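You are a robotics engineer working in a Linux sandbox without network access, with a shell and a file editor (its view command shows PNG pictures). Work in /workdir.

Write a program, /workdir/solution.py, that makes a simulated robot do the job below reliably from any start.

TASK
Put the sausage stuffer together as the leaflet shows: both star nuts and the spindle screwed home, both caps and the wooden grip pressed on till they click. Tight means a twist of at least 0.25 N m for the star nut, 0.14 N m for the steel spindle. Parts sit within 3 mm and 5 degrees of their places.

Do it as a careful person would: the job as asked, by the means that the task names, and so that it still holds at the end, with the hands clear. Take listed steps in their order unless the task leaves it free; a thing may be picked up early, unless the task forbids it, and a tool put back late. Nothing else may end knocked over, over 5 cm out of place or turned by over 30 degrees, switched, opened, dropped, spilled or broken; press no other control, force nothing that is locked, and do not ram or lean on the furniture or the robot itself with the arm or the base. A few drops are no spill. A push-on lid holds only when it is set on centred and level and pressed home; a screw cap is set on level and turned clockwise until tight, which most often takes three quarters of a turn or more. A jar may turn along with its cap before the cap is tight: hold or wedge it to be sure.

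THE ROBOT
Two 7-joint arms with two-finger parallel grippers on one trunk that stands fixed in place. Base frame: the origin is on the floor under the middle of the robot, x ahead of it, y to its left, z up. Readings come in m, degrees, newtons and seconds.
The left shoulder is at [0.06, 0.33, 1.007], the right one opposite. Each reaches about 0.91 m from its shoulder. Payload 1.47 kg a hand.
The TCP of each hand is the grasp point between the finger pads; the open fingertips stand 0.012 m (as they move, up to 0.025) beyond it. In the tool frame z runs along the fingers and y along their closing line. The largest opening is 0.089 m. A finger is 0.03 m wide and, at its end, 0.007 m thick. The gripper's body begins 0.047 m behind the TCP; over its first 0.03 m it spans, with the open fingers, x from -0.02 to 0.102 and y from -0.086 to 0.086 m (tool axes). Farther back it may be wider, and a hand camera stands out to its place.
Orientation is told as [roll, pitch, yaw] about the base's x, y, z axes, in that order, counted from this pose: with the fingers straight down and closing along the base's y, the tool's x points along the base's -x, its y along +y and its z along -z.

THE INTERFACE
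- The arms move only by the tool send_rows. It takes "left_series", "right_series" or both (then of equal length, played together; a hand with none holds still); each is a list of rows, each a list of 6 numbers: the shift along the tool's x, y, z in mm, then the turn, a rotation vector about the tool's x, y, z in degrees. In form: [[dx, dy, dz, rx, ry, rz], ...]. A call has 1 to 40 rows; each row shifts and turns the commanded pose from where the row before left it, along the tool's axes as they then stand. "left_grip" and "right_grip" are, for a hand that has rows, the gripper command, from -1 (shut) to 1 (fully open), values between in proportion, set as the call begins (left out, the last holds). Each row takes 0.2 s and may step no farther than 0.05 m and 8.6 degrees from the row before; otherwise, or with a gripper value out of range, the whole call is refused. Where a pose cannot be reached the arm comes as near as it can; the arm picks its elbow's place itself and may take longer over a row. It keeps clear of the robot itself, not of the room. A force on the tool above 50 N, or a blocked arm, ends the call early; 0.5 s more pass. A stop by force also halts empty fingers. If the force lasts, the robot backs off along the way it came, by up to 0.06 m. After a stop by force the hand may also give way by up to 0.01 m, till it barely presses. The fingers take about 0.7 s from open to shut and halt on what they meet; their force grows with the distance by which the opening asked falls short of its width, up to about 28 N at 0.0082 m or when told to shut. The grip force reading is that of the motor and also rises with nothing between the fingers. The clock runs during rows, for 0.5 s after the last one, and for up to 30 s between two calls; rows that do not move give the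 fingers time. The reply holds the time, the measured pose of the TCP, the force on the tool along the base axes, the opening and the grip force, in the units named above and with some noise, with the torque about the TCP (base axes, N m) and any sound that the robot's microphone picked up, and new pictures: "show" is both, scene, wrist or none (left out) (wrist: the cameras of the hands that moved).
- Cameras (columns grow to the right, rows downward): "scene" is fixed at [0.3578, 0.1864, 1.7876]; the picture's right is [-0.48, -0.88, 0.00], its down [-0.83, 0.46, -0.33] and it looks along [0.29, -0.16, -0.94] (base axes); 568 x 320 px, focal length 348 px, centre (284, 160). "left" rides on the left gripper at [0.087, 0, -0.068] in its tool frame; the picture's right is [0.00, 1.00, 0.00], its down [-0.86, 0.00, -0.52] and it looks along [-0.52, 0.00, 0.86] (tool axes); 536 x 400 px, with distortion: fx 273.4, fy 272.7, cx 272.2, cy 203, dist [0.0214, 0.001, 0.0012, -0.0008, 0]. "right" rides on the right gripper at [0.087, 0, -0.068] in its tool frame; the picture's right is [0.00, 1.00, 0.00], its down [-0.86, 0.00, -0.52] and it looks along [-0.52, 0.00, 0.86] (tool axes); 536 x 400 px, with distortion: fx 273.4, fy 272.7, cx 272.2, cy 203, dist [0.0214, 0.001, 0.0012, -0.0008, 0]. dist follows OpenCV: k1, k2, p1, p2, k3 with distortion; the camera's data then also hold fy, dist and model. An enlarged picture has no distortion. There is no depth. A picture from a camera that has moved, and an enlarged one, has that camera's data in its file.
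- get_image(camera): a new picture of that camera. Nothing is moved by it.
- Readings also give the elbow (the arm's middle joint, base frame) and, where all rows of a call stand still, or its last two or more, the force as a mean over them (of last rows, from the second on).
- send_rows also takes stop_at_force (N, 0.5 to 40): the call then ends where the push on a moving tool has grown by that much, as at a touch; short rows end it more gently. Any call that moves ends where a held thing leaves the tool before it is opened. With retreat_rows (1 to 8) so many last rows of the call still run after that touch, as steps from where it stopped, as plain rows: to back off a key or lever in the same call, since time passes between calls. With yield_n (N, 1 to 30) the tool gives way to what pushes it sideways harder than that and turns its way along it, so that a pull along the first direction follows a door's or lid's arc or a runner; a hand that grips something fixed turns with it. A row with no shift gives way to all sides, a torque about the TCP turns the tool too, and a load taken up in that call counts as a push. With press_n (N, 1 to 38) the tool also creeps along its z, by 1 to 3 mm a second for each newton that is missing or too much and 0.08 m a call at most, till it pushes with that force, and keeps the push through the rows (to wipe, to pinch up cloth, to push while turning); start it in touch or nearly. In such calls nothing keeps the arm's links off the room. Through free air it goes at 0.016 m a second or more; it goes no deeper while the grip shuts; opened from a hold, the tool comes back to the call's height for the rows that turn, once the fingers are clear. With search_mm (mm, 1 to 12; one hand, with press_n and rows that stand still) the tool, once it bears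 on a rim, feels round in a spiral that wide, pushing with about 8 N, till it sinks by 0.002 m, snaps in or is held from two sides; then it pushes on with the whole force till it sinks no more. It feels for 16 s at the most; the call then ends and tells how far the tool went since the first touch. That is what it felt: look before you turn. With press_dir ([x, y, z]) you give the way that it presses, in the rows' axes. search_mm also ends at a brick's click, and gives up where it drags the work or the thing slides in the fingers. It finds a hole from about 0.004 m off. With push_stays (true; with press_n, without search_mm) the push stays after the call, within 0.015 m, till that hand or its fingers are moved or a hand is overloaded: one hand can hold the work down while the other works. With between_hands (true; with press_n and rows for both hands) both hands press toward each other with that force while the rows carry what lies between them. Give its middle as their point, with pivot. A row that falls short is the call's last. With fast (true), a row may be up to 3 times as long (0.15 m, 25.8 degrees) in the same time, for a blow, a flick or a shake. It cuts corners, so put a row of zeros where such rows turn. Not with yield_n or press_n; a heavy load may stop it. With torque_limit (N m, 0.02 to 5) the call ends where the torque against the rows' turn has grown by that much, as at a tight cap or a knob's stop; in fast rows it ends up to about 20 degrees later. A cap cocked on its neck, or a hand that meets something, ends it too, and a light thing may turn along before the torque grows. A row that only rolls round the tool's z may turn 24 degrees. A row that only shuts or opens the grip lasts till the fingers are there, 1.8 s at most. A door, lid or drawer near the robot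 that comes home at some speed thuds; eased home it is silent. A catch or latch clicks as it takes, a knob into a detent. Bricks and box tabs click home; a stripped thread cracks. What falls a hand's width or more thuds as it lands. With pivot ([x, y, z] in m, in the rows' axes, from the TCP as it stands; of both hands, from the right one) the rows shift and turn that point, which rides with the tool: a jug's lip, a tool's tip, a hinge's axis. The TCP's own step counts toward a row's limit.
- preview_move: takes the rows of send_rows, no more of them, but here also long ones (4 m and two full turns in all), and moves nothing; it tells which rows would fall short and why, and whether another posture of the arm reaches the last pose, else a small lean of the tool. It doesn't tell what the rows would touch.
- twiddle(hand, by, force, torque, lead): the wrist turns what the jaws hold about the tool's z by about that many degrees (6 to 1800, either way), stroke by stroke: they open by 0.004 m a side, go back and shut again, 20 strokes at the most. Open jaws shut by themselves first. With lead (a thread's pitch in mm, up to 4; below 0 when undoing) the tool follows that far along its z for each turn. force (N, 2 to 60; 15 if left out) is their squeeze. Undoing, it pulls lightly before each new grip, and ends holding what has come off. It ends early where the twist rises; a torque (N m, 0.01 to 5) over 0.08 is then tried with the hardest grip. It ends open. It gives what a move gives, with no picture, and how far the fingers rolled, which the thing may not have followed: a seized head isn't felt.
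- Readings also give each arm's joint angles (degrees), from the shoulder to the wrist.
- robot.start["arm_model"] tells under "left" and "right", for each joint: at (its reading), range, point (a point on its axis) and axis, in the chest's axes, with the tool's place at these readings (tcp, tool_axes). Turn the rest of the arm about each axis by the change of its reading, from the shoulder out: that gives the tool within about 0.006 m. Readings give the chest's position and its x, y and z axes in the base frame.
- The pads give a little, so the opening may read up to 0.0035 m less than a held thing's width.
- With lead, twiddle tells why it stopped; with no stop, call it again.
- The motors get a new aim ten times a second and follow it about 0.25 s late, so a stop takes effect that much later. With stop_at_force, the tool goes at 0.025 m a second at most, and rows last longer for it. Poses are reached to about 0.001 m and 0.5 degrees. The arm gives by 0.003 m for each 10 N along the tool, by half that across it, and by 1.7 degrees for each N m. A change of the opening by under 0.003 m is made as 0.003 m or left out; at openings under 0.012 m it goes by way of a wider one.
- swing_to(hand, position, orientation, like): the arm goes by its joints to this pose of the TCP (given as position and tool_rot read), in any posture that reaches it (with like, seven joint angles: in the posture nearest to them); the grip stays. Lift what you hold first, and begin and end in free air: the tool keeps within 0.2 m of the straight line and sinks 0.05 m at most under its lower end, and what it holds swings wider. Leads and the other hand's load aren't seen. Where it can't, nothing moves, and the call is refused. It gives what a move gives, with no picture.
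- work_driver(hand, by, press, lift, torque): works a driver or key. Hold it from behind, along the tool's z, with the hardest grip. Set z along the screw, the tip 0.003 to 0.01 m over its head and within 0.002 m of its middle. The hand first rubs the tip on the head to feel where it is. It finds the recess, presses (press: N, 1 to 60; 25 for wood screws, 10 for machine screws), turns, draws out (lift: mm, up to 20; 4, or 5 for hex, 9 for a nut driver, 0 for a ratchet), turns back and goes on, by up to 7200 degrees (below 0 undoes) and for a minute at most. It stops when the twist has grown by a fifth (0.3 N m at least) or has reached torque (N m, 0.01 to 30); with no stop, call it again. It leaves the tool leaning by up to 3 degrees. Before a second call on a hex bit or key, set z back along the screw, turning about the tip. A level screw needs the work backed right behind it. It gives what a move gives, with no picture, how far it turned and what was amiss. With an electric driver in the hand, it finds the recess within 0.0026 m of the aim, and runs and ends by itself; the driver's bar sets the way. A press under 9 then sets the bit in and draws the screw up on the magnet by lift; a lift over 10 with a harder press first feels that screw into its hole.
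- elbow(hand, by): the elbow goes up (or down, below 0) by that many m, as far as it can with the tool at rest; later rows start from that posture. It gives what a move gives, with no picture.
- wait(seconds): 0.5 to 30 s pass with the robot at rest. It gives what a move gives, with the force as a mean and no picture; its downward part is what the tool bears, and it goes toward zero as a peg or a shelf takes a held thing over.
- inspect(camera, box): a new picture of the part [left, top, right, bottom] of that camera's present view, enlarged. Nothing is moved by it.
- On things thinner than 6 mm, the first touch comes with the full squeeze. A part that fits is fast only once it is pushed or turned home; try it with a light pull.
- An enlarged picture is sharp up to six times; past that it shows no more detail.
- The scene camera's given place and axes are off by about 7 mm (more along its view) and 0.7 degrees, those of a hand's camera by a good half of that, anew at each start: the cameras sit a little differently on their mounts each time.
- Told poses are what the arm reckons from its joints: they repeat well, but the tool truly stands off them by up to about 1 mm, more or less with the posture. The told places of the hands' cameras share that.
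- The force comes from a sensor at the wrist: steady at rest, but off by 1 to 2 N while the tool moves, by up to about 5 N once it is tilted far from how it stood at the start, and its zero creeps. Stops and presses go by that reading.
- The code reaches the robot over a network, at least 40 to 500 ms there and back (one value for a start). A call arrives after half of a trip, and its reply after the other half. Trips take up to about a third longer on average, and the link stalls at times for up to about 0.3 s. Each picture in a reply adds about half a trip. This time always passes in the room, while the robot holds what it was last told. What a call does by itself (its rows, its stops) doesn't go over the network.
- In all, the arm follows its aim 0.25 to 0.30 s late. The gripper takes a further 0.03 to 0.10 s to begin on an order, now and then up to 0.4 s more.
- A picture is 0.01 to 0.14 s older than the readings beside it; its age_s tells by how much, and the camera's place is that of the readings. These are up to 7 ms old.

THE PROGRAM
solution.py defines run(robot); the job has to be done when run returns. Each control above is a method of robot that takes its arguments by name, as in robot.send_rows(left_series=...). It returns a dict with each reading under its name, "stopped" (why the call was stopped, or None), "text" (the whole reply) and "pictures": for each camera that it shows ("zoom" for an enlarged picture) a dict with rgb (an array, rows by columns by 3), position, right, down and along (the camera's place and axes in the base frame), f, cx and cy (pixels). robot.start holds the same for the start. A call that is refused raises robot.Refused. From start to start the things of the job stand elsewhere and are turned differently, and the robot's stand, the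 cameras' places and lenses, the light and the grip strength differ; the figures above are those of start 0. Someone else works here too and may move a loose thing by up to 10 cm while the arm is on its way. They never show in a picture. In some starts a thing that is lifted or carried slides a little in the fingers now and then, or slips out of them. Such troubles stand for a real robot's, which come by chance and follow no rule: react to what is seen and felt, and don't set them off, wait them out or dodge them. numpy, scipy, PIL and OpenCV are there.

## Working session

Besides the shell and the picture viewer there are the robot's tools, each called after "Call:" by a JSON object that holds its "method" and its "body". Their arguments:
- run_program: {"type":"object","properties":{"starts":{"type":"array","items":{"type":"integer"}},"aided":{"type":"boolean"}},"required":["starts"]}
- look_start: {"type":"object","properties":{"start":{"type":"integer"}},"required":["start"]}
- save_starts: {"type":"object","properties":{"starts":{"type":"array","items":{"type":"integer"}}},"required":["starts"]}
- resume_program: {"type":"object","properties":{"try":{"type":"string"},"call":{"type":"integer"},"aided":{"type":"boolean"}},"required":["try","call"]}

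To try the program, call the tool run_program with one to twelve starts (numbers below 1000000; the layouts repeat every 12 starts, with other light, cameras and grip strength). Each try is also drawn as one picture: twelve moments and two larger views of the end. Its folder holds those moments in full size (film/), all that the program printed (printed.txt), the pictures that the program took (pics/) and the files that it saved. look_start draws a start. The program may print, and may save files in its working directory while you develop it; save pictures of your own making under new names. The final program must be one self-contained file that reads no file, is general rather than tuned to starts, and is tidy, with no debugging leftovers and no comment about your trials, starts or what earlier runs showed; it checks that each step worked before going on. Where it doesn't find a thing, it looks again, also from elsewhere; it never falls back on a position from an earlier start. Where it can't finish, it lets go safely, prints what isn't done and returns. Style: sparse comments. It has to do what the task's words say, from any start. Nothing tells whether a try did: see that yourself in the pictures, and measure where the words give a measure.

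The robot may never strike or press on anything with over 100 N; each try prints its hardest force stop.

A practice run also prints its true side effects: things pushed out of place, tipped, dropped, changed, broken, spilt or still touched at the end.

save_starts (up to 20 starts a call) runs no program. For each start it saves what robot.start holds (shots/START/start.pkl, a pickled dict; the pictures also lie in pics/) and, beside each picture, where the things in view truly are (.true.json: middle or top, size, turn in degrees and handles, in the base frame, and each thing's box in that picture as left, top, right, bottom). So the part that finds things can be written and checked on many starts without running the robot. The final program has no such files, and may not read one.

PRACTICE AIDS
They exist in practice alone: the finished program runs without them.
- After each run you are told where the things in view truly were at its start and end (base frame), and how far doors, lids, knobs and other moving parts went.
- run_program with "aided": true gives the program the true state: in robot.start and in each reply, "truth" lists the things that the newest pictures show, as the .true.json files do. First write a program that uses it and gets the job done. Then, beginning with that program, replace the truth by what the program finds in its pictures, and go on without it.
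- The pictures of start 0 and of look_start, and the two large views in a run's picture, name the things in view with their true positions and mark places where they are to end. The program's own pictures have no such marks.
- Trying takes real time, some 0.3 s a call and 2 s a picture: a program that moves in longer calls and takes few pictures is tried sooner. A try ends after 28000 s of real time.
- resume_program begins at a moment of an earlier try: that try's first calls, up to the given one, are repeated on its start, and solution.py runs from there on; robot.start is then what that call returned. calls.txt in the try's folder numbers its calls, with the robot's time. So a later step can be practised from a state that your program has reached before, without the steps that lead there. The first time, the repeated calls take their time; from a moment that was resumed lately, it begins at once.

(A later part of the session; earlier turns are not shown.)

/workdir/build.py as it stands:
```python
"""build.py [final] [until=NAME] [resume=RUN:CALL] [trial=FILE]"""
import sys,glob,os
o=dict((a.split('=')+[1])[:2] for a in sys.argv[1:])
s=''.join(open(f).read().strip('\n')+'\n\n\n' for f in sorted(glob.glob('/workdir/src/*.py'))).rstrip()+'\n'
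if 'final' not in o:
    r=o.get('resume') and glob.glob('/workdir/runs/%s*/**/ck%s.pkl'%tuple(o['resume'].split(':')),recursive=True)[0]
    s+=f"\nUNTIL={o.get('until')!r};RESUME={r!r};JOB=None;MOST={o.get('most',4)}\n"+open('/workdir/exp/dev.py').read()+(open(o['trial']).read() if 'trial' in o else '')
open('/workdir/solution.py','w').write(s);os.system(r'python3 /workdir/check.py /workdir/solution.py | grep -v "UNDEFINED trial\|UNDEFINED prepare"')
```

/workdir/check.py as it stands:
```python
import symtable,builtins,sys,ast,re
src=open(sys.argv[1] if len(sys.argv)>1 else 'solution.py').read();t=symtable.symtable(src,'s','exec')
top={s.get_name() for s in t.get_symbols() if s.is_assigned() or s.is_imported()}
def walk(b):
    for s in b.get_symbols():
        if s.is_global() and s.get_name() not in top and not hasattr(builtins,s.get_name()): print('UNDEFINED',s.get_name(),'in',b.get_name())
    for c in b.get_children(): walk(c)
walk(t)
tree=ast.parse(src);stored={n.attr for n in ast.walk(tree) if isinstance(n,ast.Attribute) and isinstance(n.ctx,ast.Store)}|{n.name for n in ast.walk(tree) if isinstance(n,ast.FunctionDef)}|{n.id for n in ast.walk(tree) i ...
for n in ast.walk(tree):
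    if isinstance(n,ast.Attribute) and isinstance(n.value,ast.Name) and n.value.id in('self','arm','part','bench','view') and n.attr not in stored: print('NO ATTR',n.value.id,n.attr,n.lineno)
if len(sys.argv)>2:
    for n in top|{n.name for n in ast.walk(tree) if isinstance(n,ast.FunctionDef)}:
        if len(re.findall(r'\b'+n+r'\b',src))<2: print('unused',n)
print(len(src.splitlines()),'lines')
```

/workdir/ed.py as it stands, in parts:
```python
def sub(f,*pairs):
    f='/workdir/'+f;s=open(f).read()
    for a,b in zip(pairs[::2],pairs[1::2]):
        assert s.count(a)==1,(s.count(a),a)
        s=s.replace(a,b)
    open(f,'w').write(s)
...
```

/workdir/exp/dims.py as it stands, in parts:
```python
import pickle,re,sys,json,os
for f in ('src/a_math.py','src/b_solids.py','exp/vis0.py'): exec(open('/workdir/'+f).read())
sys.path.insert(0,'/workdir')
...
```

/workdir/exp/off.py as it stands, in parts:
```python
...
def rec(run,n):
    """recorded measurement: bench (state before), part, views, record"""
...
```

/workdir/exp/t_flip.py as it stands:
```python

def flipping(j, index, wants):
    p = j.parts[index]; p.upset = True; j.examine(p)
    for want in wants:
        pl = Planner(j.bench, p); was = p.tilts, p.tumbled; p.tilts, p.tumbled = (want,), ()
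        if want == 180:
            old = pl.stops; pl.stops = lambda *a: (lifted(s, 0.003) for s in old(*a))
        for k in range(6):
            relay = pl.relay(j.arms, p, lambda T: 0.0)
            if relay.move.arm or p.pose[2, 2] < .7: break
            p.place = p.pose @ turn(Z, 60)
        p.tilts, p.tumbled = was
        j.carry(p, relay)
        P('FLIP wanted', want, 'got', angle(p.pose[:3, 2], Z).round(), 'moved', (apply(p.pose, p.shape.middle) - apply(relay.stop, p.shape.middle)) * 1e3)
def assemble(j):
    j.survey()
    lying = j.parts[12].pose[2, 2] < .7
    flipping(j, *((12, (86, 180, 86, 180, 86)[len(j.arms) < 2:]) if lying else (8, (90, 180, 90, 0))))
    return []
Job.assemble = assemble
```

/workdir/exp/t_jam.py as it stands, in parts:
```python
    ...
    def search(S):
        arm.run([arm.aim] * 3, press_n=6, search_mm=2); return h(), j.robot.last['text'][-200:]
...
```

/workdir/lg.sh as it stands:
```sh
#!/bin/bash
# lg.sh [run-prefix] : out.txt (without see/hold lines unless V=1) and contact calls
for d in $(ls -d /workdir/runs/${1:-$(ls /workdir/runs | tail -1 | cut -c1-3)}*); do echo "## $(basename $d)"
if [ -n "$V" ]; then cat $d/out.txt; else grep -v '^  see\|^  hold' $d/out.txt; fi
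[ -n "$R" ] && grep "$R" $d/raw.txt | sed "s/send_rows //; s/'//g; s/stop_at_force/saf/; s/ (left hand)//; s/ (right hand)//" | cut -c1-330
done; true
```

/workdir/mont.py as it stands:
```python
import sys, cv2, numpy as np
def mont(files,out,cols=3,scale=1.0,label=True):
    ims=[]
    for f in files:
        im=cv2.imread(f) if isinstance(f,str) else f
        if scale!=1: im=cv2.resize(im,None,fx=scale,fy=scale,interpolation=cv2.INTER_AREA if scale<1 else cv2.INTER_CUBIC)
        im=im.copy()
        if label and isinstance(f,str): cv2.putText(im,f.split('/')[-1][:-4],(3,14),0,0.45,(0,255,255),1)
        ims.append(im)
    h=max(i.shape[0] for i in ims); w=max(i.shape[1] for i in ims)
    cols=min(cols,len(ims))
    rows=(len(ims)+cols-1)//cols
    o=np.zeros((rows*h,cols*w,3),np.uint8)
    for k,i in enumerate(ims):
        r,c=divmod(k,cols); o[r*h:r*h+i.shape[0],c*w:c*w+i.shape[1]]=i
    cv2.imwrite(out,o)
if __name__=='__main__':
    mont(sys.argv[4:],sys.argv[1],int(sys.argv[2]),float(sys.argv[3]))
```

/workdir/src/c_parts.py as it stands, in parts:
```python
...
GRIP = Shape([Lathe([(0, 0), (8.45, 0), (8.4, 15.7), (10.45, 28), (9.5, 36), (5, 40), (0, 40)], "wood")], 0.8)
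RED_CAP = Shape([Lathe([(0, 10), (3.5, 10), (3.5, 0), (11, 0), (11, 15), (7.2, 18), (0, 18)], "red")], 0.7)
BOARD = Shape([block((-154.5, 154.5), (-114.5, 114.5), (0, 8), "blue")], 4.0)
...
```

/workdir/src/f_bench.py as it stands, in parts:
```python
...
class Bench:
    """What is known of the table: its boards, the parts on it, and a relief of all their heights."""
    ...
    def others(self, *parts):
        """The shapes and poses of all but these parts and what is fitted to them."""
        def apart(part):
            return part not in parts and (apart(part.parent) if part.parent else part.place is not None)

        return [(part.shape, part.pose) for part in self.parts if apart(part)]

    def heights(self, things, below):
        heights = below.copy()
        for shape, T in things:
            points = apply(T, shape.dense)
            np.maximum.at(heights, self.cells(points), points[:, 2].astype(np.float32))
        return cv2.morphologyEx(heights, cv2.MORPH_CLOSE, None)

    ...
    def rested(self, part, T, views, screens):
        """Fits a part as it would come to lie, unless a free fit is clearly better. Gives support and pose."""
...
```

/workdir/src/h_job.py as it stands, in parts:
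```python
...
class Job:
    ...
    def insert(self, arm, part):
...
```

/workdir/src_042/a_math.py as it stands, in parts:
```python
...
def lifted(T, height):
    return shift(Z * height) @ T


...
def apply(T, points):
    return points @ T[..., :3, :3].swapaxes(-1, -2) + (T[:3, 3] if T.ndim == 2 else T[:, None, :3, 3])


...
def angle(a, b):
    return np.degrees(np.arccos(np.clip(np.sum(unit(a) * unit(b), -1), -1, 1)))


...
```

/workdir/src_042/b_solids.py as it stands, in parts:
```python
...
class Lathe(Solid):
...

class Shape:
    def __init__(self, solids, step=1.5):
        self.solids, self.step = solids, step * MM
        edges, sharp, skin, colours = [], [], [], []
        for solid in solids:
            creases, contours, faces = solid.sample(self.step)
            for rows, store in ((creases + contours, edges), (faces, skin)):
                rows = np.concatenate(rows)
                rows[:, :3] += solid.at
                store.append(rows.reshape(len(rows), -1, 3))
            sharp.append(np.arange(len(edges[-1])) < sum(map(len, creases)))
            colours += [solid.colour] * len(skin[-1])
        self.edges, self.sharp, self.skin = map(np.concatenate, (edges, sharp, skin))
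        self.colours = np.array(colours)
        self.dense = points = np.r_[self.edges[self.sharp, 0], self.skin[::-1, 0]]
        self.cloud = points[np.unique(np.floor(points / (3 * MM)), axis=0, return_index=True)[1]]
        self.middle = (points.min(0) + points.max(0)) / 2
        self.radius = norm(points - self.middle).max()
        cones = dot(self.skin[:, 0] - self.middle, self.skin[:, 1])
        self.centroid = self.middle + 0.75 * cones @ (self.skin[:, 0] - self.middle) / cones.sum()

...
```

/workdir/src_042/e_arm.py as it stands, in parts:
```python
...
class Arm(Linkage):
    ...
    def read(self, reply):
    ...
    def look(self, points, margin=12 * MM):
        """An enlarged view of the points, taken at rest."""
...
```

View /workdir/v/a.png

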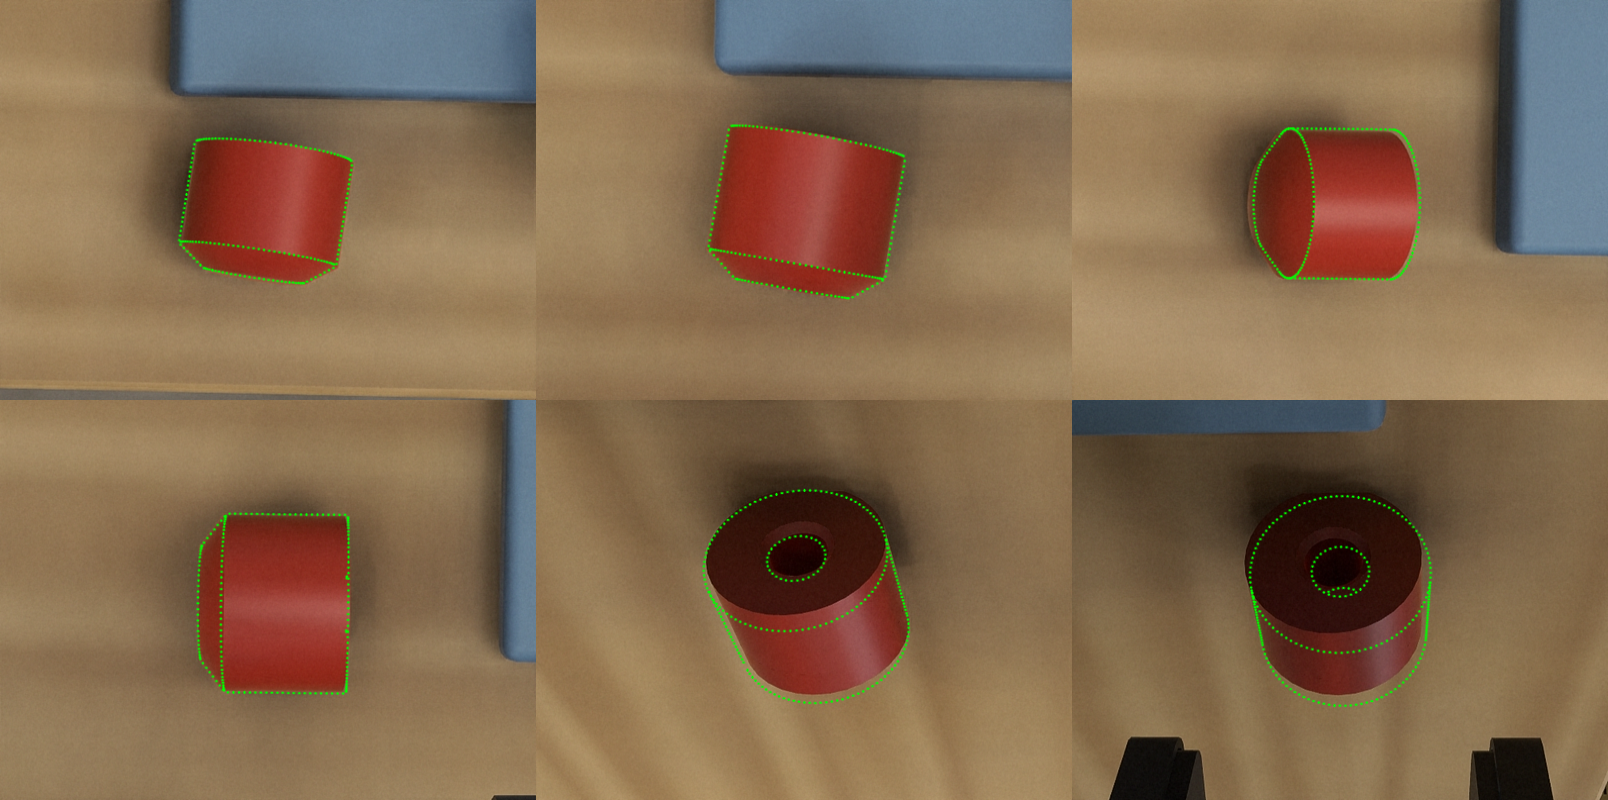

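```bash
cd /workdir && export OMP_NUM_THREADS=1 OPENBLAS_NUM_THREADS=1 && grep -H "see red cap" runs/0[34]*/out.txt | grep "/86 " | cut -c6-150; cat > /tmp/t.py <<'EOF'
exec(open('/workdir/exp/off.py').read())
import re,subprocess
cv2.setNumThreads(1)
cone=Shape([Lathe([(0,0),(10,0),(11,15),(7.2,18),(0,18)],"red")],.7)
old=Bench.settled
for l in subprocess.getoutput('grep -H "see red cap" runs/0[34]*/out.txt | grep "/86 "').split('\n'):
    run=l.split('/')[1];n=int(re.search(r' r(\d+) ',l)[1]);b,p,vs,d=rec(run,n);o=[]
    if d['held']: continue
    T0=d['after']['places'][12][1]
    for sh in (None,cone):
        Bench.settled=lambda b,s,T,bed:old(b,sh or s,T,bed)
        s,T=b.rested(p,T0,vs,b.others(p));o.append(f'{s:.2f} tilt {angle(T[:3,2],Z):.1f} z {apply(T,p.shape.middle)[2]*1e3:.1f}')
    print(run,n,*o,sep=' | ')
EOF
python3 /tmp/t.py
```

```text
031_start168/out.txt:  see red cap r90 0.62 0.62 [0.8 0.5 1.9] err [ 0.7  0.3 -1.2] tilt 85.0/86 yaw 153.0/92
031_start168/out.txt:  see red cap r91 0.57 0.50 [0.1 0.  0. ] err [ 0.6 -0.  -1.2] tilt 85.0/86 yaw 153.0/92
031_start175/out.txt:  see red cap r87 0.63 0.63 [ 0.1 -0.8 -1.5] err [-0.5  0.3 -1. ] tilt 86.8/86 yaw 140.4/-89
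031_start175/out.txt:  see red cap r88 0.61 0.56 [-0. -0. -0.] err [-0.2  0.6 -1. ] tilt 86.8/86 yaw 140.4/-89
031_start176/out.txt:  see red cap r109 0.65 0.65 [ 0.6 -0.6 -1.3] err [ 1.4  0.1 -0.8] tilt 86.3/86 yaw -38.5/-7
031_start176/out.txt:  see red cap r110 0.56 0.53 [-0.2 -0.1  0. ] err [ 1.4  0.6 -0.8] tilt 86.3/86 yaw -38.5/-7
031_start179/out.txt:  see red cap r95 0.57 0.57 [-4.3 17.1 -2.6] err [0.2 1.8 0.1] tilt 86.3/86 yaw -122.1/11
031_start179/out.txt:  see red cap r96 0.57 0.49 [-0.  -0.1 -0. ] err [0.2 1.9 0.1] tilt 86.3/86 yaw -121.9/11
036_start204/out.txt:  see red cap r86 0.60 0.60 [-1.2 -0.3 -1.2] err [ 0.6  0.9 -0.5] tilt 85.3/86 yaw 166.6/92
036_start204/out.txt:  see red cap r87 0.59 0.59 [0.2 0.1 0. ] err [ 0.3 -0.4 -0.5] tilt 85.3/86 yaw 166.4/92
036_start207/out.txt:  see red cap r87 0.67 0.67 [-0.7 -0.1 -0.8] err [ 0.3  0.5 -0.3] tilt 86.0/86 yaw -102.0/127
036_start207/out.txt:  see red cap r88 0.56 0.56 [-0.1  0.1 -0. ] err [-0.4  0.  -0.3] tilt 86.0/86 yaw -102.0/127
036_start211/out.txt:  see red cap r94 0.62 0.62 [ 0.7  0.2 -0.1] err [1.2 0.6 0.4] tilt 86.7/86 yaw -149.1/-89
036_start211/out.txt:  see red cap r95 0.52 0.49 [-0.   0.2 -0. ] err [-0.2  0.3  0.4] tilt 86.7/86 yaw -149.2/-89
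040_start228/out.txt:  see red cap r88 0.75 0.71 [ 0.5 -0.  -1.1] err [ 0.4  0.6 -0.5] tilt 85.8/86 yaw 162.2/92
040_start228/out.txt:  see red cap r89 0.60 0.60 [-0.3  0.1  0. ] err [ 0.9  0.2 -0.5] tilt 85.8/86 yaw 162.3/92
040_start231/out.txt:  see red cap r97 0.65 0.65 [-0.7  1.2 -2.1] err [-1.2  0.4 -1.6] tilt 86.3/86 yaw -159.9/127
040_start231/out.txt:  see red cap r98 0.61 0.58 [-0. -0.  0.] err [-1.4 -0.1 -1.6] tilt 86.3/86 yaw -159.9/127
040_start231/out.txt:  see red cap r102 0.66 0.66 [-0.4 -2.  -5.1] err [-1.1 -0.2 -1.5] tilt 86.0/86 yaw -124.1/169
040_start231/out.txt:  see red cap r103 0.57 0.51 [-0. -0. -0.] err [-1.3 -0.1 -1.5] tilt 86.0/86 yaw -124.0/169
040_start235/out.txt:  see red cap r87 0.59 0.59 [-0.2 -0.8 -0.4] err [0.6 0.3 0. ] tilt 87.2/86 yaw -142.7/-89
040_start235/out.txt:  see red cap r88 0.49 0.49 [ 0.1  0.4 -0. ] err [-0.2  0.2 -0. ] tilt 87.2/86 yaw -143.2/-89
045_start3/out.txt:  see red cap r2 0.65 0.65 [-1.4  0.4 -0.6] err [ 0.  -0.5 -0.1] tilt 86.1/86 yaw -169.0/127
045_start7/out.txt:  see red cap r2 0.60 0.60 [-1.5 -0.1 -2.5] err [-0.4 -0.  -2.1] tilt 86.8/86 yaw -122.3/-89
045_start7/out.txt:  see red cap r3 0.53 0.46 [ 0.1  0.1 -0. ] err [-0.7  0.3 -2.2] tilt 86.8/86 yaw -122.2/-89
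045_start7/out.txt:  see red cap r6 0.48 0.48 [-0.3 -1.  -3.1] err [-1.1 -1.1 -0.1] tilt 89.7/86 yaw 3.1/-169
045_start7/out.txt:  see red cap r7 0.30 0.23 [0. 0. 0.] err [-1.4 -1.9 -0.1] tilt 89.7/86 yaw 1.3/-169
031_start168 | 90 | 0.55 tilt 84.7 z 729.8 | 0.66 tilt 86.0 z 730.5
031_start168 | 91 | 0.67 tilt 85.7 z 730.5 | 0.67 tilt 86.0 z 730.6
031_start175 | 87 | 0.58 tilt 86.6 z 729.7 | 0.55 tilt 86.0 z 730.4
031_start175 | 88 | 0.73 tilt 86.2 z 729.7 | 0.63 tilt 86.0 z 730.3
031_start176 | 109 | 0.61 tilt 86.2 z 730.0 | 0.61 tilt 86.0 z 730.5
031_start176 | 110 | 0.68 tilt 85.8 z 730.8 | 0.68 tilt 86.0 z 730.6
031_start179 | 95 | 0.41 tilt 90.0 z 731.1 | 0.47 tilt 86.0 z 730.6
031_start179 | 96 | 0.69 tilt 86.2 z 730.6 | 0.70 tilt 86.0 z 730.6
036_start204 | 86 | 0.49 tilt 85.4 z 730.6 | 0.47 tilt 86.0 z 730.5
036_start204 | 87 | 0.67 tilt 85.9 z 730.6 | 0.66 tilt 86.0 z 730.6
036_start207 | 87 | 0.67 tilt 85.9 z 730.4 | 0.67 tilt 86.0 z 730.6
036_start207 | 88 | 0.58 tilt 85.7 z 730.1 | 0.60 tilt 86.0 z 730.4
036_start211 | 94 | 0.53 tilt 86.4 z 730.6 | 0.56 tilt 86.0 z 730.6
036_start211 | 95 | 0.75 tilt 86.0 z 730.2 | 0.70 tilt 86.0 z 730.4
040_start228 | 88 | 0.74 tilt 85.8 z 730.6 | 0.73 tilt 86.0 z 730.6
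040_start228 | 89 | 0.65 tilt 86.1 z 730.6 | 0.65 tilt 86.0 z 730.6
040_start231 | 97 | 0.61 tilt 86.0 z 729.0 | 0.54 tilt 86.0 z 730.4
040_start231 | 98 | 0.78 tilt 85.6 z 729.6 | 0.55 tilt 86.0 z 730.2
040_start231 | 102 | 0.53 tilt 85.9 z 737.0 | 0.55 tilt 86.0 z 738.3
040_start231 | 103 | 0.69 tilt 86.2 z 737.0 | 0.69 tilt 86.2 z 737.0
040_start235 | 87 | 0.58 tilt 87.0 z 730.6 | 0.58 tilt 86.0 z 730.5
040_start235 | 88 | 0.64 tilt 85.8 z 730.0 | 0.57 tilt 86.0 z 730.3
045_start3 | 2 | 0.51 tilt 86.1 z 731.2 | 0.51 tilt 86.0 z 730.6
045_start7 | 2 | 0.55 tilt 86.8 z 729.1 | 0.53 tilt 86.0 z 730.3
045_start7 | 3 | 0.65 tilt 85.3 z 728.3 | 0.65 tilt 85.3 z 728.3
045_start7 | 6 | 0.40 tilt 89.7 z 730.9 | 0.57 tilt 86.0 z 730.3
045_start7 | 7 | 0.70 tilt 85.3 z 728.3 | 0.70 tilt 85.3 z 728.3
```

```bash
cd /workdir && cat > /tmp/e.py <<'EOF'
import sys; sys.path.insert(0,'/workdir')
from ed import *
sub('src/b_solids.py','''class Shape:
    def __init__(self, solids, step=1.5):''','''class Shape:
    """Solids as they look. The shape rests on them too, unless it has a core that bears it."""

    def __init__(self, solids, step=1.5, core=None):''',
'''        self.cloud = points[np''','''        self.bearing = Shape([core], step).dense if core else points
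        self.cloud = points[np''')
sub('src/c_parts.py','(11, 15), (7.2, 18), (0, 18)], "red")], 0.7)','(11, 15), (7.2, 18), (0, 18)], "red")], 0.7,\n                core=Lathe([(0, 0), (10, 0), (11, 15), (7.2, 18), (0, 18)], "red"))')
sub('src/f_bench.py','''        points = apply(T, shape.dense)
        points = thinned''','''        points = apply(T, shape.bearing)
        points = thinned''')
sub('exp/t_flip.py','lifted(s, 0.003)','lifted(s, 0.007)')
EOF
python3 /tmp/e.py;  python3 build.py trial=exp/t_flip.py
```

```text
2161 lines
```

Call:
{"method": "run_program", "body": {"starts": [7,3,0], "aided": true}}

```text
start 7: the program ran to its end; ended at 483 s after 172 calls; force stops 0; side effects: none; picture: runs/046_start7/film.png
truly, at the start (base frame, m): stuffer base middle [0.738, 0.11, 0.805], turned -105.0 degrees; filled canister middle [0.692, 0.411, 0.778], turned -88.0 degrees; white nozzle middle [0.766, 0.508, 0.738], turned 68.0 degrees; white piston middle [0.563, 0.294, 0.746], turned -167.0 degrees; green crossbar middle [0.652, -0.132, 0.744], turned 86.0 degrees; spacer tube middle [0.73, -0.105, 0.793], turned -90.0 degrees; spacer tube middle [0.73, -0.175, 0.793], turned -90.0 degrees; black handwheel middle [0.592, 0.509, 0.741], turned -88.0 degrees; star nut middle [0.729, -0.051, 0.738], turned 84.0 degrees; star nut middle [0.546, -0.102, 0.738], turned -55.0 degrees; yellow vent cap middle [0.693, -0.262, 0.741], turned -19.0 degrees; steel spindle middle [0.632, -0.293, 0.741], turned -94.0 degrees; red wheel cap middle [0.527, -0.042, 0.731], turned -89.0 degrees; wooden grip middle [0.561, -0.29, 0.748], turned -106.0 degrees; press parts board middle [0.66, -0.185, 0.739], turned -90.0 degrees; canister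 board middle [0.655, 0.41, 0.728], turned -88.0 degrees
truly, at the end (base frame, m): stuffer base middle [0.738, 0.11, 0.805], turned -105.0 degrees; filled canister middle [0.692, 0.411, 0.778], turned -88.0 degrees; white nozzle middle [0.766, 0.508, 0.738], turned 68.0 degrees; white piston middle [0.563, 0.294, 0.746], turned -167.0 degrees; green crossbar middle [0.652, -0.132, 0.744], turned 86.0 degrees; spacer tube middle [0.73, -0.105, 0.793], turned -90.0 degrees; spacer tube middle [0.73, -0.175, 0.793], turned -90.0 degrees; black handwheel middle [0.592, 0.509, 0.741], turned -88.0 degrees; star nut middle [0.729, -0.051, 0.738], turned 84.0 degrees; star nut middle [0.546, -0.102, 0.738], turned -55.0 degrees; yellow vent cap middle [0.693, -0.262, 0.741], turned -19.0 degrees; steel spindle middle [0.632, -0.293, 0.741], turned -94.0 degrees; red wheel cap middle [0.528, 0.005, 0.731], turned -76.0 degrees; wooden grip middle [0.561, -0.29, 0.748], turned -106.0 degrees; press parts board middle [0.66, -0.185, 0.739], turned -90.0 degrees

start 3: the program ran to its end; ended at 370 s after 159 calls; force stops 0; side effects: none; picture: runs/046_start3/film.png
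truly, at the start (base frame, m): stuffer base middle [0.504, 0.512, 0.805], turned 59.0 degrees; filled canister middle [0.277, 0.708, 0.778], turned -45.0 degrees; white nozzle middle [0.22, 0.799, 0.745], turned -45.0 degrees; white piston middle [0.344, 0.599, 0.746], turned -63.0 degrees; green crossbar middle [0.636, 0.29, 0.744], turned -45.0 degrees; spacer tube middle [0.661, 0.371, 0.793], turned -45.0 degrees; spacer tube middle [0.711, 0.322, 0.793], turned -45.0 degrees; black handwheel middle [0.138, 0.711, 0.741], turned -45.0 degrees; star nut middle [0.688, 0.474, 0.73], turned 53.0 degrees; star nut middle [0.552, 0.29, 0.738], turned -105.0 degrees; yellow vent cap middle [0.82, 0.329, 0.733], turned 43.0 degrees; steel spindle middle [0.785, 0.219, 0.783], turned -45.0 degrees; red wheel cap middle [0.597, 0.146, 0.731], turned 127.0 degrees; wooden grip middle [0.684, 0.114, 0.748], turned -1.0 degrees; press parts board middle [0.668, 0.265, 0.739], turned -45.0 degrees; canister board middle [0.251, 0.682, 0.728], turned -45.0 degrees
truly, at the end (base frame, m): stuffer base middle [0.504, 0.512, 0.805], turned 59.0 degrees; filled canister middle [0.277, 0.708, 0.778], turned -45.0 degrees; white nozzle middle [0.22, 0.799, 0.745], turned -45.0 degrees; white piston middle [0.344, 0.599, 0.746], turned -63.0 degrees; green crossbar middle [0.636, 0.29, 0.744], turned -45.0 degrees; spacer tube middle [0.661, 0.371, 0.793], turned -45.0 degrees; spacer tube middle [0.711, 0.322, 0.793], turned -45.0 degrees; star nut middle [0.688, 0.474, 0.73], turned 53.0 degrees; star nut middle [0.552, 0.29, 0.738], turned -105.0 degrees; yellow vent cap middle [0.82, 0.329, 0.733], turned 43.0 degrees; steel spindle middle [0.785, 0.219, 0.783], turned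 -45.0 degrees; red wheel cap middle [0.444, 0.7, 0.731], turned -149.0 degrees; wooden grip middle [0.684, 0.114, 0.748], turned -1.0 degrees; canister board middle [0.251, 0.682, 0.728], turned -45.0 degrees; leaflet middle [0.675, 0.768, 0.853], turned -33.0 degrees
left []

start 0: the program ran to its end; ended at 452 s after 184 calls; force stops 0; side effects: none; picture: runs/046_start0/film.png
truly, at the start (base frame, m): stuffer base middle [0.759, 0.051, 0.805], turned -94.0 degrees; filled canister middle [0.697, 0.355, 0.778], turned -90.0 degrees; white nozzle middle [0.721, 0.452, 0.74], turned -51.0 degrees; white piston middle [0.56, 0.186, 0.744], turned -179.0 degrees; green crossbar middle [0.655, -0.195, 0.744], turned -90.0 degrees; spacer tube middle [0.73, -0.155, 0.793], turned -90.0 degrees; spacer tube middle [0.73, -0.225, 0.793], turned -90.0 degrees; black handwheel middle [0.6, 0.455, 0.741], turned -90.0 degrees; star nut middle [0.58, -0.111, 0.738], turned -90.0 degrees; star nut middle [0.58, -0.183, 0.738], turned -90.0 degrees; yellow vent cap middle [0.809, -0.315, 0.733], turned 130.0 degrees; steel spindle middle [0.659, -0.355, 0.741], turned -27.0 degrees; red wheel cap middle [0.529, -0.25, 0.731], turned 92.0 degrees; wooden grip middle [0.616, -0.309, 0.748], turned 1.0 degrees; press parts board middle [0.66, -0.235, 0.739], turned -90.0 degrees; canister board middle [0.66, 0.355, 0.728], turned -90.0 degrees
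truly, at the end (base frame, m): stuffer base middle [0.759, 0.051, 0.805], turned -94.0 degrees; filled canister middle [0.697, 0.355, 0.778], turned -90.0 degrees; white nozzle middle [0.721, 0.452, 0.74], turned -51.0 degrees; white piston middle [0.56, 0.186, 0.744], turned -179.0 degrees; green crossbar middle [0.655, -0.195, 0.744], turned -90.0 degrees; spacer tube middle [0.73, -0.155, 0.793], turned -90.0 degrees; spacer tube middle [0.73, -0.225, 0.793], turned -90.0 degrees; black handwheel middle [0.6, 0.455, 0.741], turned -90.0 degrees; star nut middle [0.58, -0.111, 0.738], turned -90.0 degrees; star nut middle [0.58, -0.183, 0.738], turned -90.0 degrees; yellow vent cap middle [0.809, -0.315, 0.733], turned 130.0 degrees; steel spindle middle [0.659, -0.355, 0.741], turned -27.0 degrees; red wheel cap middle [0.562, -0.004, 0.731], turned -30.0 degrees; wooden grip middle [0.616, -0.309, 0.748], turned 1.0 degrees; press parts board middle [0.66, -0.235, 0.739], turned -90.0 degrees; canister board middle [0.66, 0.355, 0.728], turned -90.0 degrees
left []
```

```bash
cd /workdir && python3 build.py final; V=1 ./lg.sh 046 | cut -c1-150
```

```text
2000 lines
## 046_start0
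mount right [ 4.7  0.1 -2. ] [7.8 2.2 4.6] 0.93
mount left [-2.  -2.5 -3.3] [-0.1  7.4  6.5] 0.87
survey r1 missing [] off []
  see red cap r2 0.70 0.63 [ 0.3  0.3 -0. ] err [ 0.8  0.7 -0.5] tilt 86.0/86 yaw 147.2/92
 pick red cap right cost 1.8 tilt 14 call 51
  see red cap r3 0.59 0.59 [-0.   0.2 -0. ] err [ 0.   0.7 -0.6] tilt 86.0/86 yaw 147.2/92
  hold r4 0.67 w22.1 [-0.1 -0.2 -0.3] [-0.   0.  -0.1] err [-0.3  0.3 -0.6] tilt 85.9/86 yaw 151.0/94
  hold r5 0.71 w22.1 [ 0.3  0.1 -0.2] [-0.   0.5 -0.7] err [ 0.6 -0.5 -1. ] tilt 86.4/86 yaw -91.7/-138
 set_down 65 6 
  see red cap r6 0.75 0.61 [ 0.5  1.5 -4.2] err [ 0.   0.5 -0.6] tilt 86.0/86 yaw -77.8/-139
FLIP wanted 86 got 86.0 moved [ 0.6  1.6 -4.2]
 pick red cap right cost 6.6 tilt 64 call 77
  see red cap r7 0.67 0.61 [ 0.  -0.1 -0. ] err [ 0.2  0.1 -0.6] tilt 86.0/86 yaw -77.9/-139
  hold r8 0.63 w22.1 [ 0.2 -0.1 -0.3] [-0.2 -0.   0.1] err [-0.4 -0.6 -1.1] tilt 86.1/86 yaw -74.9/-142
  hold r9 0.79 w22.1 [0. 0. 0.] [-0.  -0.1 -0. ] err [-0.7  0.7 -0.5] tilt 179.8/179 yaw 120.9/145
 set_down 91 6 
  see red cap r10 0.76 0.76 [ -0.1  -0.9 -10. ] err [ 0.3  0.1 -0. ] tilt 180.0/180 yaw 118.3/145
FLIP wanted 180 got 180.0 moved [ -0.1  -0.9 -10. ]
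 pick red cap left cost 9.8 tilt 30 call 103
  see red cap r11 0.69 0.55 [-0.1 -0.   0. ] err [-0.2 -0.8 -0. ] tilt 180.0/180 yaw 119.0/145
  hold r12 0.71 w22.1 [ 0.3 -0.  -0.2] [ 0.1 -0.1 -0.3] err [-0.5 -0.7  0.1] tilt 179.5/180 yaw 119.1/145
  hold r13 0.66 w22.1 [-0.1 -0.1  0.1] [0.  0.1 0. ] err [ 0.4  0.  -0.1] tilt 86.3/86 yaw -27.8/-30
 set_down 118 7 
  see red cap r14 0.66 0.66 [-0.6  1.2 -6.4] err [-0.3  0.1 -0.5] tilt 90.1/90 yaw -29.8/-30
FLIP wanted 86 got 90.0 moved [-0.6  1.2 -7.1]
 pick red cap left cost 6.3 tilt 60 call 131
  see red cap r15 0.65 0.65 [ 0.2 -0.1  0. ] err [-0.1 -0.  -0.5] tilt 90.1/90 yaw -30.0/-30
  hold r16 0.72 w21.6 [0.4 0.1 0.3] [-0.2 -0.1  0.4] err [-0.3 -0.2 -0. ] tilt 90.1/90 yaw -30.2/-30
  hold r17 0.77 w21.6 [ 0.2 -0.1 -0.2] [-0.   0.1  0. ] err [-0.6 -1.3  0.2] tilt 179.8/179 yaw 123.8/138
 set_down 145 7 
  see red cap r18 0.75 0.75 [  0.7   2.  -10.1] err [ 0.1  0.1 -0.1] tilt 180.0/180 yaw -2.8/138
FLIP wanted 180 got 180.0 moved [  0.7   2.  -10.1]
 pick red cap left cost 9.8 tilt 30 call 158
  see red cap r19 0.68 0.66 [-0.1 -0.1 -0. ] err [-0.2 -0.4 -0.1] tilt 180.0/180 yaw -2.1/138
  hold r20 0.71 w21.6 [-0.4 -0.1  0.2] [-0.  -0.2  0.1] err [-0.4 -0.3  0.2] tilt 179.6/179 yaw -2.1/138
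  hold r21 0.65 w21.6 [ 0.2  0.2 -0.2] [-0.3  0.1  0.4] err [-0.4  0.1  0.5] tilt 85.7/86 yaw 147.0/-30
 set_down 172 6 
  see red cap r22 0.68 0.68 [-0.8 -0.2 -7.8] err [-0.5 -0.3 -1.8] tilt 90.1/90 yaw 148.3/-30
FLIP wanted 86 got 90.0 moved [-0.8 -0.2 -8.4]
LEFT []
end call 184 [472s, cpu 162s, 404 MB]
## 046_start3
mount left [-0.3 -2.9 11.6] [ 6.8 10.2  4.2] 0.88
survey r1 missing [] off []
  see red cap r2 0.67 0.67 [-1.   0.9  0.1] err [-0.1 -0.5 -0.4] tilt 86.0/86 yaw -113.5/127
 pick red cap left cost 14.2 tilt 49 call 49
 swing left 55 1 True
  see red cap r3 0.69 0.67 [-0.  0.  0.] err [-0.1 -1.3 -0.4] tilt 86.0/86 yaw -113.3/127
  hold r4 0.79 w21.6 [ 0.6 -0.  -3.1] [ 0.1  1.5 -0.2] err [ 0.4 -0.8  0.6] tilt 84.2/84 yaw -121.5/115
  hold r5 0.85 w21.6 [-0.5  0.   0.5] [-0.   0.3  0.1] err [-0.6 -0.7 -0.3] tilt 179.4/180 yaw 88.8/-114
 set_down 66 6 
  see red cap r6 0.82 0.82 [ -0.6   0.1 -10. ] err [ 0.1 -1.2 -0. ] tilt 180.0/180 yaw -149.6/-112
FLIP wanted 180 got 180.0 moved [ -0.6   0.1 -10. ]
 pick red cap left cost 10.2 tilt 60 call 78
  see red cap r7 0.78 0.78 [ 0.1 -0.1 -0. ] err [-0.2 -0.7 -0. ] tilt 180.0/180 yaw -149.3/-112
  hold r8 0.68 w20.8 [-0.4 -0.  -0.2] [0.2 1.3 0.7] err [-0.1 -0.6 -0.5] tilt 178.5/179 yaw -149.4/-112
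  hold r9 0.77 w20.8 [-0.3  0.   0.3] [ 0.1 -0.3  0.1] err [1.2 0.1 0. ] tilt 85.5/85 yaw -152.7/-162
 set_down 92 7 
  see red cap r10 0.71 0.71 [ 2.5 -0.7 -7. ] err [ 1.4 -0.5 -0.4] tilt 86.0/86 yaw -150.8/-159
FLIP wanted 86 got 86.0 moved [ 2.7 -0.6 -7. ]
 pick red cap left cost 10.0 tilt 34 call 105
  see red cap r11 0.70 0.70 [-0.3 -0.  -0. ] err [ 1.3 -1.1 -0.4] tilt 86.0/86 yaw -150.5/-159
  hold r12 0.65 w22.1 [ 1.1 -0.1 -2.5] [-0.8  0.2 -1.2] err [ 0.6 -0.3 -0.1] tilt 86.0/86 yaw -149.0/-155
  hold r13 0.75 w22.1 [-0.1 -0.1  0.2] [ 0.   0.2 -0. ] err [-0.3 -0.5 -0.6] tilt 179.7/180 yaw 180.0/-148
 set_down 119 7 
  see red cap r14 0.81 0.81 [  0.4  -0.6 -10. ] err [ 0.1 -1.  -0. ] tilt 180.0/180 yaw -173.0/-151
FLIP wanted 180 got 180.0 moved [  0.4  -0.6 -10. ]
 pick red cap left cost 10.2 tilt 60 call 132
  see red cap r15 0.78 0.78 [ 0.2 -0.1 -0. ] err [-0.3 -0.5 -0. ] tilt 180.0/180 yaw -173.4/-151
  hold r16 0.68 w21.6 [ 0.1 -0.1  0.3] [ 0.1  0.6 -0.2] err [-0.7 -0.7 -0.3] tilt 179.5/180 yaw -173.6/-151
  hold r17 0.79 w21.6 [ 0.1  0.1 -0.1] [ 0. -0.  0.] err [ 0.5 -0.1  0.5] tilt 86.0/85 yaw -152.2/-156
 set_down 146 7 
  see red cap r18 0.68 0.68 [-1.2 -0.6 -5.9] err [ 0.7 -0.4  0. ] tilt 90.1/90 yaw 33.2/-149
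FLIP wanted 86 got 90.0 moved [-1.  -0.5 -6.6]
LEFT []
end call 159 [422s, cpu 146s, 412 MB]
## 046_start7
mount right [ 1.8  3.3 -2.7] [-1.7  3.5  6.6] 0.92
mount left [ 4.6  0.4 -0.7] [-3.5  6.  -3.3] 0.84
survey r1 missing [] off []
  see red cap r2 0.59 0.59 [-0.9 -0.1 -0.1] err [-0.3  0.1 -0.6] tilt 86.0/86 yaw -157.9/-89
 pick red cap left cost 0.7 tilt 4 call 50
  see red cap r3 0.33 0.33 [-0.2  0.1 -0. ] err [-0.  -0.1 -0.6] tilt 86.0/86 yaw -158.0/-89
  hold r4 0.58 w21.5 [-0.5 -0.   0.9] [-0.  -0.3 -0. ] err [-0.1  0.1 -2.1] tilt 85.6/86 yaw -159.2/-90
  hold r5 0.59 w21.5 [-0.1 -0.   0.2] [0.  0.1 0.2] err [-0.6 -0.5 -1.9] tilt 86.4/86 yaw 118.4/-172
 set_down 64 6 
  see red cap r6 0.63 0.60 [ 1.1 -0.2 -4.3] err [-0.6 -0.3 -0.7] tilt 86.0/86 yaw 141.3/-170
FLIP wanted 86 got 86.0 moved [ 1.1 -0.2 -4.3]
 pick red cap left cost 10.4 tilt 34 call 76
  see red cap r7 0.33 0.32 [ 0.2 -0.  -0. ] err [-0.9 -1.1 -0.7] tilt 86.0/86 yaw 141.1/-170
  hold r8 0.59 w20.5 [0.6 0.1 1.5] [-0.1  0.3 -0.7] err [-1.  -0.7 -1.8] tilt 86.3/86 yaw 140.9/-170
  hold r9 0.70 w20.5 [-0.1 -0.1  0.2] [0.1 0.1 0.1] err [-0.7 -0.9 -0.9] tilt 179.8/180 yaw -124.7/81
 set_down 90 6 
  see red cap r10 0.74 0.74 [  1.9   0.9 -10.1] err [ 0.2  0.7 -0.1] tilt 180.0/180 yaw -77.4/82
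FLIP wanted 180 got 180.0 moved [  1.9   0.9 -10.1]
 pick red cap left cost 9.8 tilt 30 call 102
  see red cap r11 0.49 0.42 [ 0.3 -0.  -0. ] err [ 0.8  2.3 -0.1] tilt 180.0/180 yaw -70.7/82
  hold r12 0.66 w21.5 [-0.3  0.2  1.2] [-0.1 -0.3  0.1] err [ 0.3  0.6 -2. ] tilt 179.8/180 yaw -71.0/82
  hold r13 0.66 w21.5 [-0.3 -0.1  0.3] [ 0.   0.2 -0.1] err [-0.6 -0.2 -1.4] tilt 85.4/85 yaw 152.8/-22
 set_down 116 6 
  see red cap r14 0.64 0.64 [ 1.2  0.1 -6.7] err [ 0.3  0.7 -0.8] tilt 90.1/90 yaw 150.0/-30
FLIP wanted 86 got 90.0 moved [ 1.2  0.1 -7.4]
 pick red cap left cost 6.4 tilt 60 call 128
  see red cap r15 0.68 0.62 [ 0.  0. -0.] err [-1.2 -0.9 -0.8] tilt 90.1/90 yaw 149.9/-30
  hold r16 0.72 w21.5 [ 0.2 -0.1 -0. ] [-0.   0.4  0.2] err [-0.5 -1.5 -0.7] tilt 89.9/90 yaw 149.7/-30
  hold r17 0.74 w21.5 [-0.1  0.   0.1] [-0.  -0.1  0. ] err [-0.8  0.  -1.9] tilt 179.6/180 yaw -60.0/93
 set_down 142 7 
  see red cap r18 0.72 0.72 [  0.4  -0.7 -10.1] err [-1.4 -0.9 -0.1] tilt 180.0/180 yaw 15.8/97
FLIP wanted 180 got 180.0 moved [  0.4  -0.7 -10.1]
 pick red cap left cost 9.8 tilt 30 call 155
  see red cap r19 0.55 0.30 [ 0.2 -0.  -0. ] err [-0.8  0.2 -0.1] tilt 180.0/180 yaw 24.3/97
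  hold r20 0.52 w21.5 [ 1.5  0.1 -0.2] [-0.2 -4.   0.7] err [-0.9  1.8 -0.6] tilt 175.8/179 yaw 24.0/97
 swing left 170 1 True
Trouble('the red cap slipped out of the fingers') read:852 < run:879 < move:892 < glide:895 < travel:1540 < set_down:1739 < carry:1760 < flipping:2154
== ck 172 crash [490s]
end call 172 [490s, cpu 169s, 411 MB]
```

```bash
cd /workdir && grep -H "^  see" runs/03[4-9]*/out.txt runs/04*/out.txt | python3 -c "
import sys,re
L=[]
for l in sys.stdin:
    m=re.search(r'runs/(\S+)/out.txt:  see (.*) r(\d+) (\S+) (\S+)',l); L.append((float(m[4]),float(m[5]),m[1],m[2],m[3]))
print(len(L))
for x in sorted(L,key=lambda x:min(x[0],x[1]+.08))[:40]: print(*x)
"; sed -n '/^def refine/,/^def [a-z]*(/p' src/d_vision.py
```

```text
1282
0.68 0.0 034_start192 vent cap 22
0.55 0.0 036_start206 red cap 96
0.49 0.0 037_start225 tube 45
0.51 0.0 037_start225 tube 47
0.46 0.01 036_start204 piston 17
0.44 0.05 034_start192 tube 51
0.13 0.1 036_start206 spindle 74
0.26 0.05 040_start231 wooden grip 115
0.42 0.08 034_start192 tube 47
0.32 0.08 040_start230 spindle 72
0.19 0.11 040_start231 wooden grip 138
0.42 0.12 034_start192 tube 49
0.31 0.15 034_start194 spindle 72
0.4 0.15 036_start209 nozzle 20
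0.28 0.16 036_start206 spindle 73
0.27 0.25 036_start206 spindle 80
0.27 0.26 036_start206 spindle 81
0.3 0.3 040_start230 spindle 79
0.3 0.23 045_start7 red cap 7
0.31 0.31 034_start203 spindle 72
0.31 0.28 040_start231 red cap 154
0.33 0.33 040_start231 handwheel 137
0.33 0.33 046_start7 red cap 3
0.33 0.32 046_start7 red cap 7
0.34 0.27 040_start231 spindle 107
0.35 0.29 040_start230 spindle 74
0.36 0.34 034_start192 tube 54
0.36 0.34 040_start230 canister 14
0.36 0.36 040_start231 spindle 126
0.36 0.35 043_start242 piston 30
0.37 0.37 037_start227 spindle 83
0.37 0.35 040_start231 spindle 164
0.37 0.36 040_start234 spindle 79
0.38 0.31 040_start231 red cap 155
0.38 0.38 040_start234 canister 3
0.55 0.3 046_start7 red cap 19
0.39 0.39 034_start195 canister 44
0.39 0.38 034_start199 canister 14
0.39 0.34 036_start204 spindle 71
0.44 0.31 036_start207 canister 14
def refine(group, views, firmness, screens=(), reaches=REACHES, sway=0.002):
    """Fits a rigid group of (shape, pose) pairs to the picture edges. Gives its edges' support and its first pose.

    Each view as a whole may be off by the share sway of its distance."""
    about = apply(group[0][1], group[0][0].middle)
    state, support, found = np.zeros(6), 0.0, []
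    for i, reach in enumerate(np.multiply(reaches, MM)):
        motion = nudged(np.eye(4), state, about)
        if i % 2 == 0:
            moved, back = [(shape, motion @ T) for shape, T in group], inv(motion)
            found = [(view, *view.edges(moved, screens)) for view in views]
        H, g, hits, count = firmness.copy(), -firmness @ state, 0.0, 5
        for view, points, tangents in found:
            if len(points):
                points = apply(motion @ back, points)
                side, offset, weight = view.trace(points, tangents, reach)
                distance = np.median(norm(points - view.eye))
                weight = weight / (1 + (offset / max(reach / 2, 2 * distance / view.f)) ** 2) ** 2
                hits, count = hits + weight.sum(), count + len(points)
                J = np.c_[side, np.cross(points - about - state[:3], side), offset]
                N = J.T @ (J * weight[:, None]) / (0.3 * MM + distance / view.f) ** 2
                N -= N[:, :3] @ np.linalg.solve(N[:3, :3] + np.eye(3) / (sway * distance) ** 2, N[:3])
                H, g = H + N[:6, :6], g + N[:6, 6]
        state += np.linalg.solve(H, g)
        support = hits / count
    return support, nudged(group[0][1], state, about)
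```

```bash
cd /workdir && export OMP_NUM_THREADS=1 OPENBLAS_NUM_THREADS=1 && (python3 exp/dry.py 0 1 2 3 4 5 > /tmp/o1.txt 2>&1 & python3 exp/dry.py 6 7 8 9 10 11 > /tmp/o2.txt 2>&1; wait); cat /tmp/o1.txt /tmp/o2.txt | sed 's/!SHORT(screw) //g'
```

```text
0 |cani l3.3 t15 in15 |nozz l2.7 t21 in15 |vent r0.2 t9 set0 r2.3 t15 in15 |pist r3.1 t30 in30 |tube r2.0 t30 in30 |tube r5.1 t40 in40 |cros l1.9 t20 in20 |star l1.1 t10 in10 l2.0 t20 x99 |star r1.5 t20 in20 r1.3 t20 x36 |spin r4.9 t22 in60 l4.2 t30 x36 |hand l0.4 t10 in10 |red  l6.4 t10 in80 |wood r1.5 t30 in30 || sim 1564s cpu 50s
1 |cani l0.1 t0 in0 |nozz l2.8 t14 in15 |vent l0.0 t0 set0 r4.6 t15 in15 |pist l1.0 t0 in0 |tube l2.0 t30 in30 |tube r2.0 t30 in30 |cros l1.7 t20 in20 |star l0.1 t0 in0 l0.5 t0 x13 |star l1.7 t13 in10 l1.8 t20 x99 |spin r5.3 t7 in75 l3.2 t15 swing x19 |hand l0.2 t10 in10 |red  l1.5 t10 in10 |wood l0.8 t15 in15 || sim 1472s cpu 52s
2 |cani l2.8 t15 in15 |nozz l0.7 t6 in1 |vent l0.1 t9 set0 r1.4 t0 in0 |pist l2.3 t30 in30 |tube r3.1 t40 in40 |tube l2.0 t30 in30 |cros l1.7 t20 in20 |star l1.3 t20 in20 l2.3 t30 x99 |star l2.5 t30 in30 l2.2 t30 x36 |spin r6.0 t8 in75 l5.2 t30 swing x97 |hand l0.3 t10 in10 |red  l2.4 t20 in20 |wood l0.7 t15 in15 || sim 1836s cpu 57s
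3 |cani l0.1 t0 in0 |nozz l0.9 t0 swing in0 |vent l0.3 t0 set0 l2.7 t15 in15 |pist l0.9 t0 in0 |tube swing l1.4 t0 in0 |tube l1.5 t0 in0 |cros l0.3 t0 in0 |star l0.0 t0 swing in0 l0.4 t0 x51 |star l0.1 t0 in0 l0.4 t0 x51 |spin l2.1 t15 in15 l2.7 t0 swing x49 |hand swing l0.4 t0 in0 |red  l4.8 t10 swing !ARM(travel 92) in80 |wood l0.3 t0 in0 || sim 1408s cpu 58s
4 |cani l0.0 t0 in0 |nozz l0.4 t0 in0 |vent l0.0 t0 set0 r3.9 t0 l1.8 t0 in0 |pist l1.4 t0 in0 |tube r1.7 t10 in10 |tube r2.0 t30 in30 |cros r1.2 t10 in10 |star l0.0 t0 in0 l0.3 t0 x51 |star l0.8 t10 in10 l2.3 t30 x99 |spin r5.1 t16 swing in60 l2.8 t0 x49 |hand l0.0 t0 in0 |red  l1.5 t10 in10 |wood l0.7 t15 in15 || sim 1684s cpu 56s
5 |cani r3.3 t15 in15 |nozz r6.4 t38 set39 r0.7 t6 in0 |vent r0.0 t0 set0 r1.7 t0 in0 |pist r0.6 t0 in0 |tube r1.5 t0 in0 |tube r1.5 t0 in0 |cros r0.6 t0 in0 |star r0.7 t10 in10 r0.3 t0 x51 |star r5.2 t37 in40 r0.3 t0 x51 |spin r6.1 t52 swing in30 r2.7 t0 x49 |hand r1.0 t20 in20 |red  r0.6 t0 in0 |wood swing r1.6 t30 in30 || sim 1412s cpu 46s
6 |cani l0.0 t0 in0 |nozz l1.7 t9 in15 |vent l0.0 t0 set0 r6.7 t45 in45 |pist l0.6 t0 in0 |tube r1.7 t10 in10 |tube l2.0 t30 in30 |cros l1.7 t20 in20 |star l1.5 t13 in10 l0.3 t0 x51 |star r3.4 t40 in40 l1.3 t20 x19 |spin r5.1 t16 swing in60 l2.8 t0 x49 |hand l0.0 t0 in0 |red  r2.4 t20 in20 |wood r1.2 t15 in15 || sim 1402s cpu 52s
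7 |cani l0.2 t5 in5 |nozz l4.9 t5 in15 |vent l0.0 t0 set0 r1.5 t0 in0 |pist l1.8 t10 in10 |tube r2.0 t30 in30 |tube l2.0 t30 in30 |cros l1.3 t10 in10 |star l0.6 t10 in10 l1.3 t20 x99 |star r1.4 t20 in20 l1.6 t20 swing x99 |spin r6.0 t23 in60 l4.0 t15 x19 |hand l0.2 t10 in10 |red  r5.3 t10 in80 |wood l1.4 t30 in30 || sim 1808s cpu 56s
8 |cani l0.0 t0 in0 |nozz l5.0 t16 in15 |vent l0.0 t0 set0 r1.7 t0 in0 |pist l0.7 t0 in0 |tube l2.0 t30 in30 |tube l3.2 t40 in40 |cros l1.7 t20 in20 |star swing l0.6 t10 in10 l0.4 t0 x51 |star l1.5 t12 in10 l0.6 t10 x19 |spin r11.6 t7 set7 r4.6 t22 in60 l2.5 t0 x13 |hand l0.0 t0 in0 |red  l1.9 t10 in10 |wood r1.0 t15 in15 || sim 1394s cpu 69s
9 |cani l0.1 t0 in0 |nozz l0.9 t0 in0 |vent l0.0 t0 set0 r1.5 t0 in0 |pist l0.7 t0 in0 |tube r2.0 t30 in30 |tube l2.0 t30 in30 |cros r2.6 t30 in30 |star l0.8 t3 in0 l0.5 t0 x51 |star l0.6 t10 in10 l1.5 t20 x19 |spin r6.5 t7 in90 l3.1 t15 swing x19 |hand l0.1 t0 in0 |red  l2.3 t20 in20 |wood r1.9 t30 in30 || sim 1307s cpu 52s
10 |cani l0.0 t0 in0 |nozz l0.4 t0 in0 |vent l0.0 t0 set0 r2.2 t15 in15 |pist l1.0 t0 in0 |tube r2.0 t30 in30 |tube l3.2 t40 in40 |cros l1.7 t20 in20 |star r1.0 t10 in10 l0.7 t10 x19 |star l0.0 t0 in0 l0.4 t0 x51 |spin r5.6 t16 swing in60 l2.6 t0 x13 |hand l0.0 t0 in0 |red  l0.7 t0 in0 |wood r1.2 t15 in15 || sim 1328s cpu 50s
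11 |cani l0.2 t0 in0 |nozz swing l3.4 t21 in15 |vent swing l1.1 t20 set20 swing l1.5 t0 in0 |pist l0.7 t0 in0 |tube l1.4 t0 in0 |tube l1.6 t0 in0 |cros swing l0.3 t0 in0 |star l0.0 t0 in0 l0.3 t0 x51 |star l0.1 t0 in0 l0.5 t0 x51 |spin l6.3 t8 swing in90 l2.7 t0 x49 |hand l0.4 t10 swing in10 |red  l0.6 t0 swing in0 |wood l0.3 t0 in0 || sim 1400s cpu 50s
```

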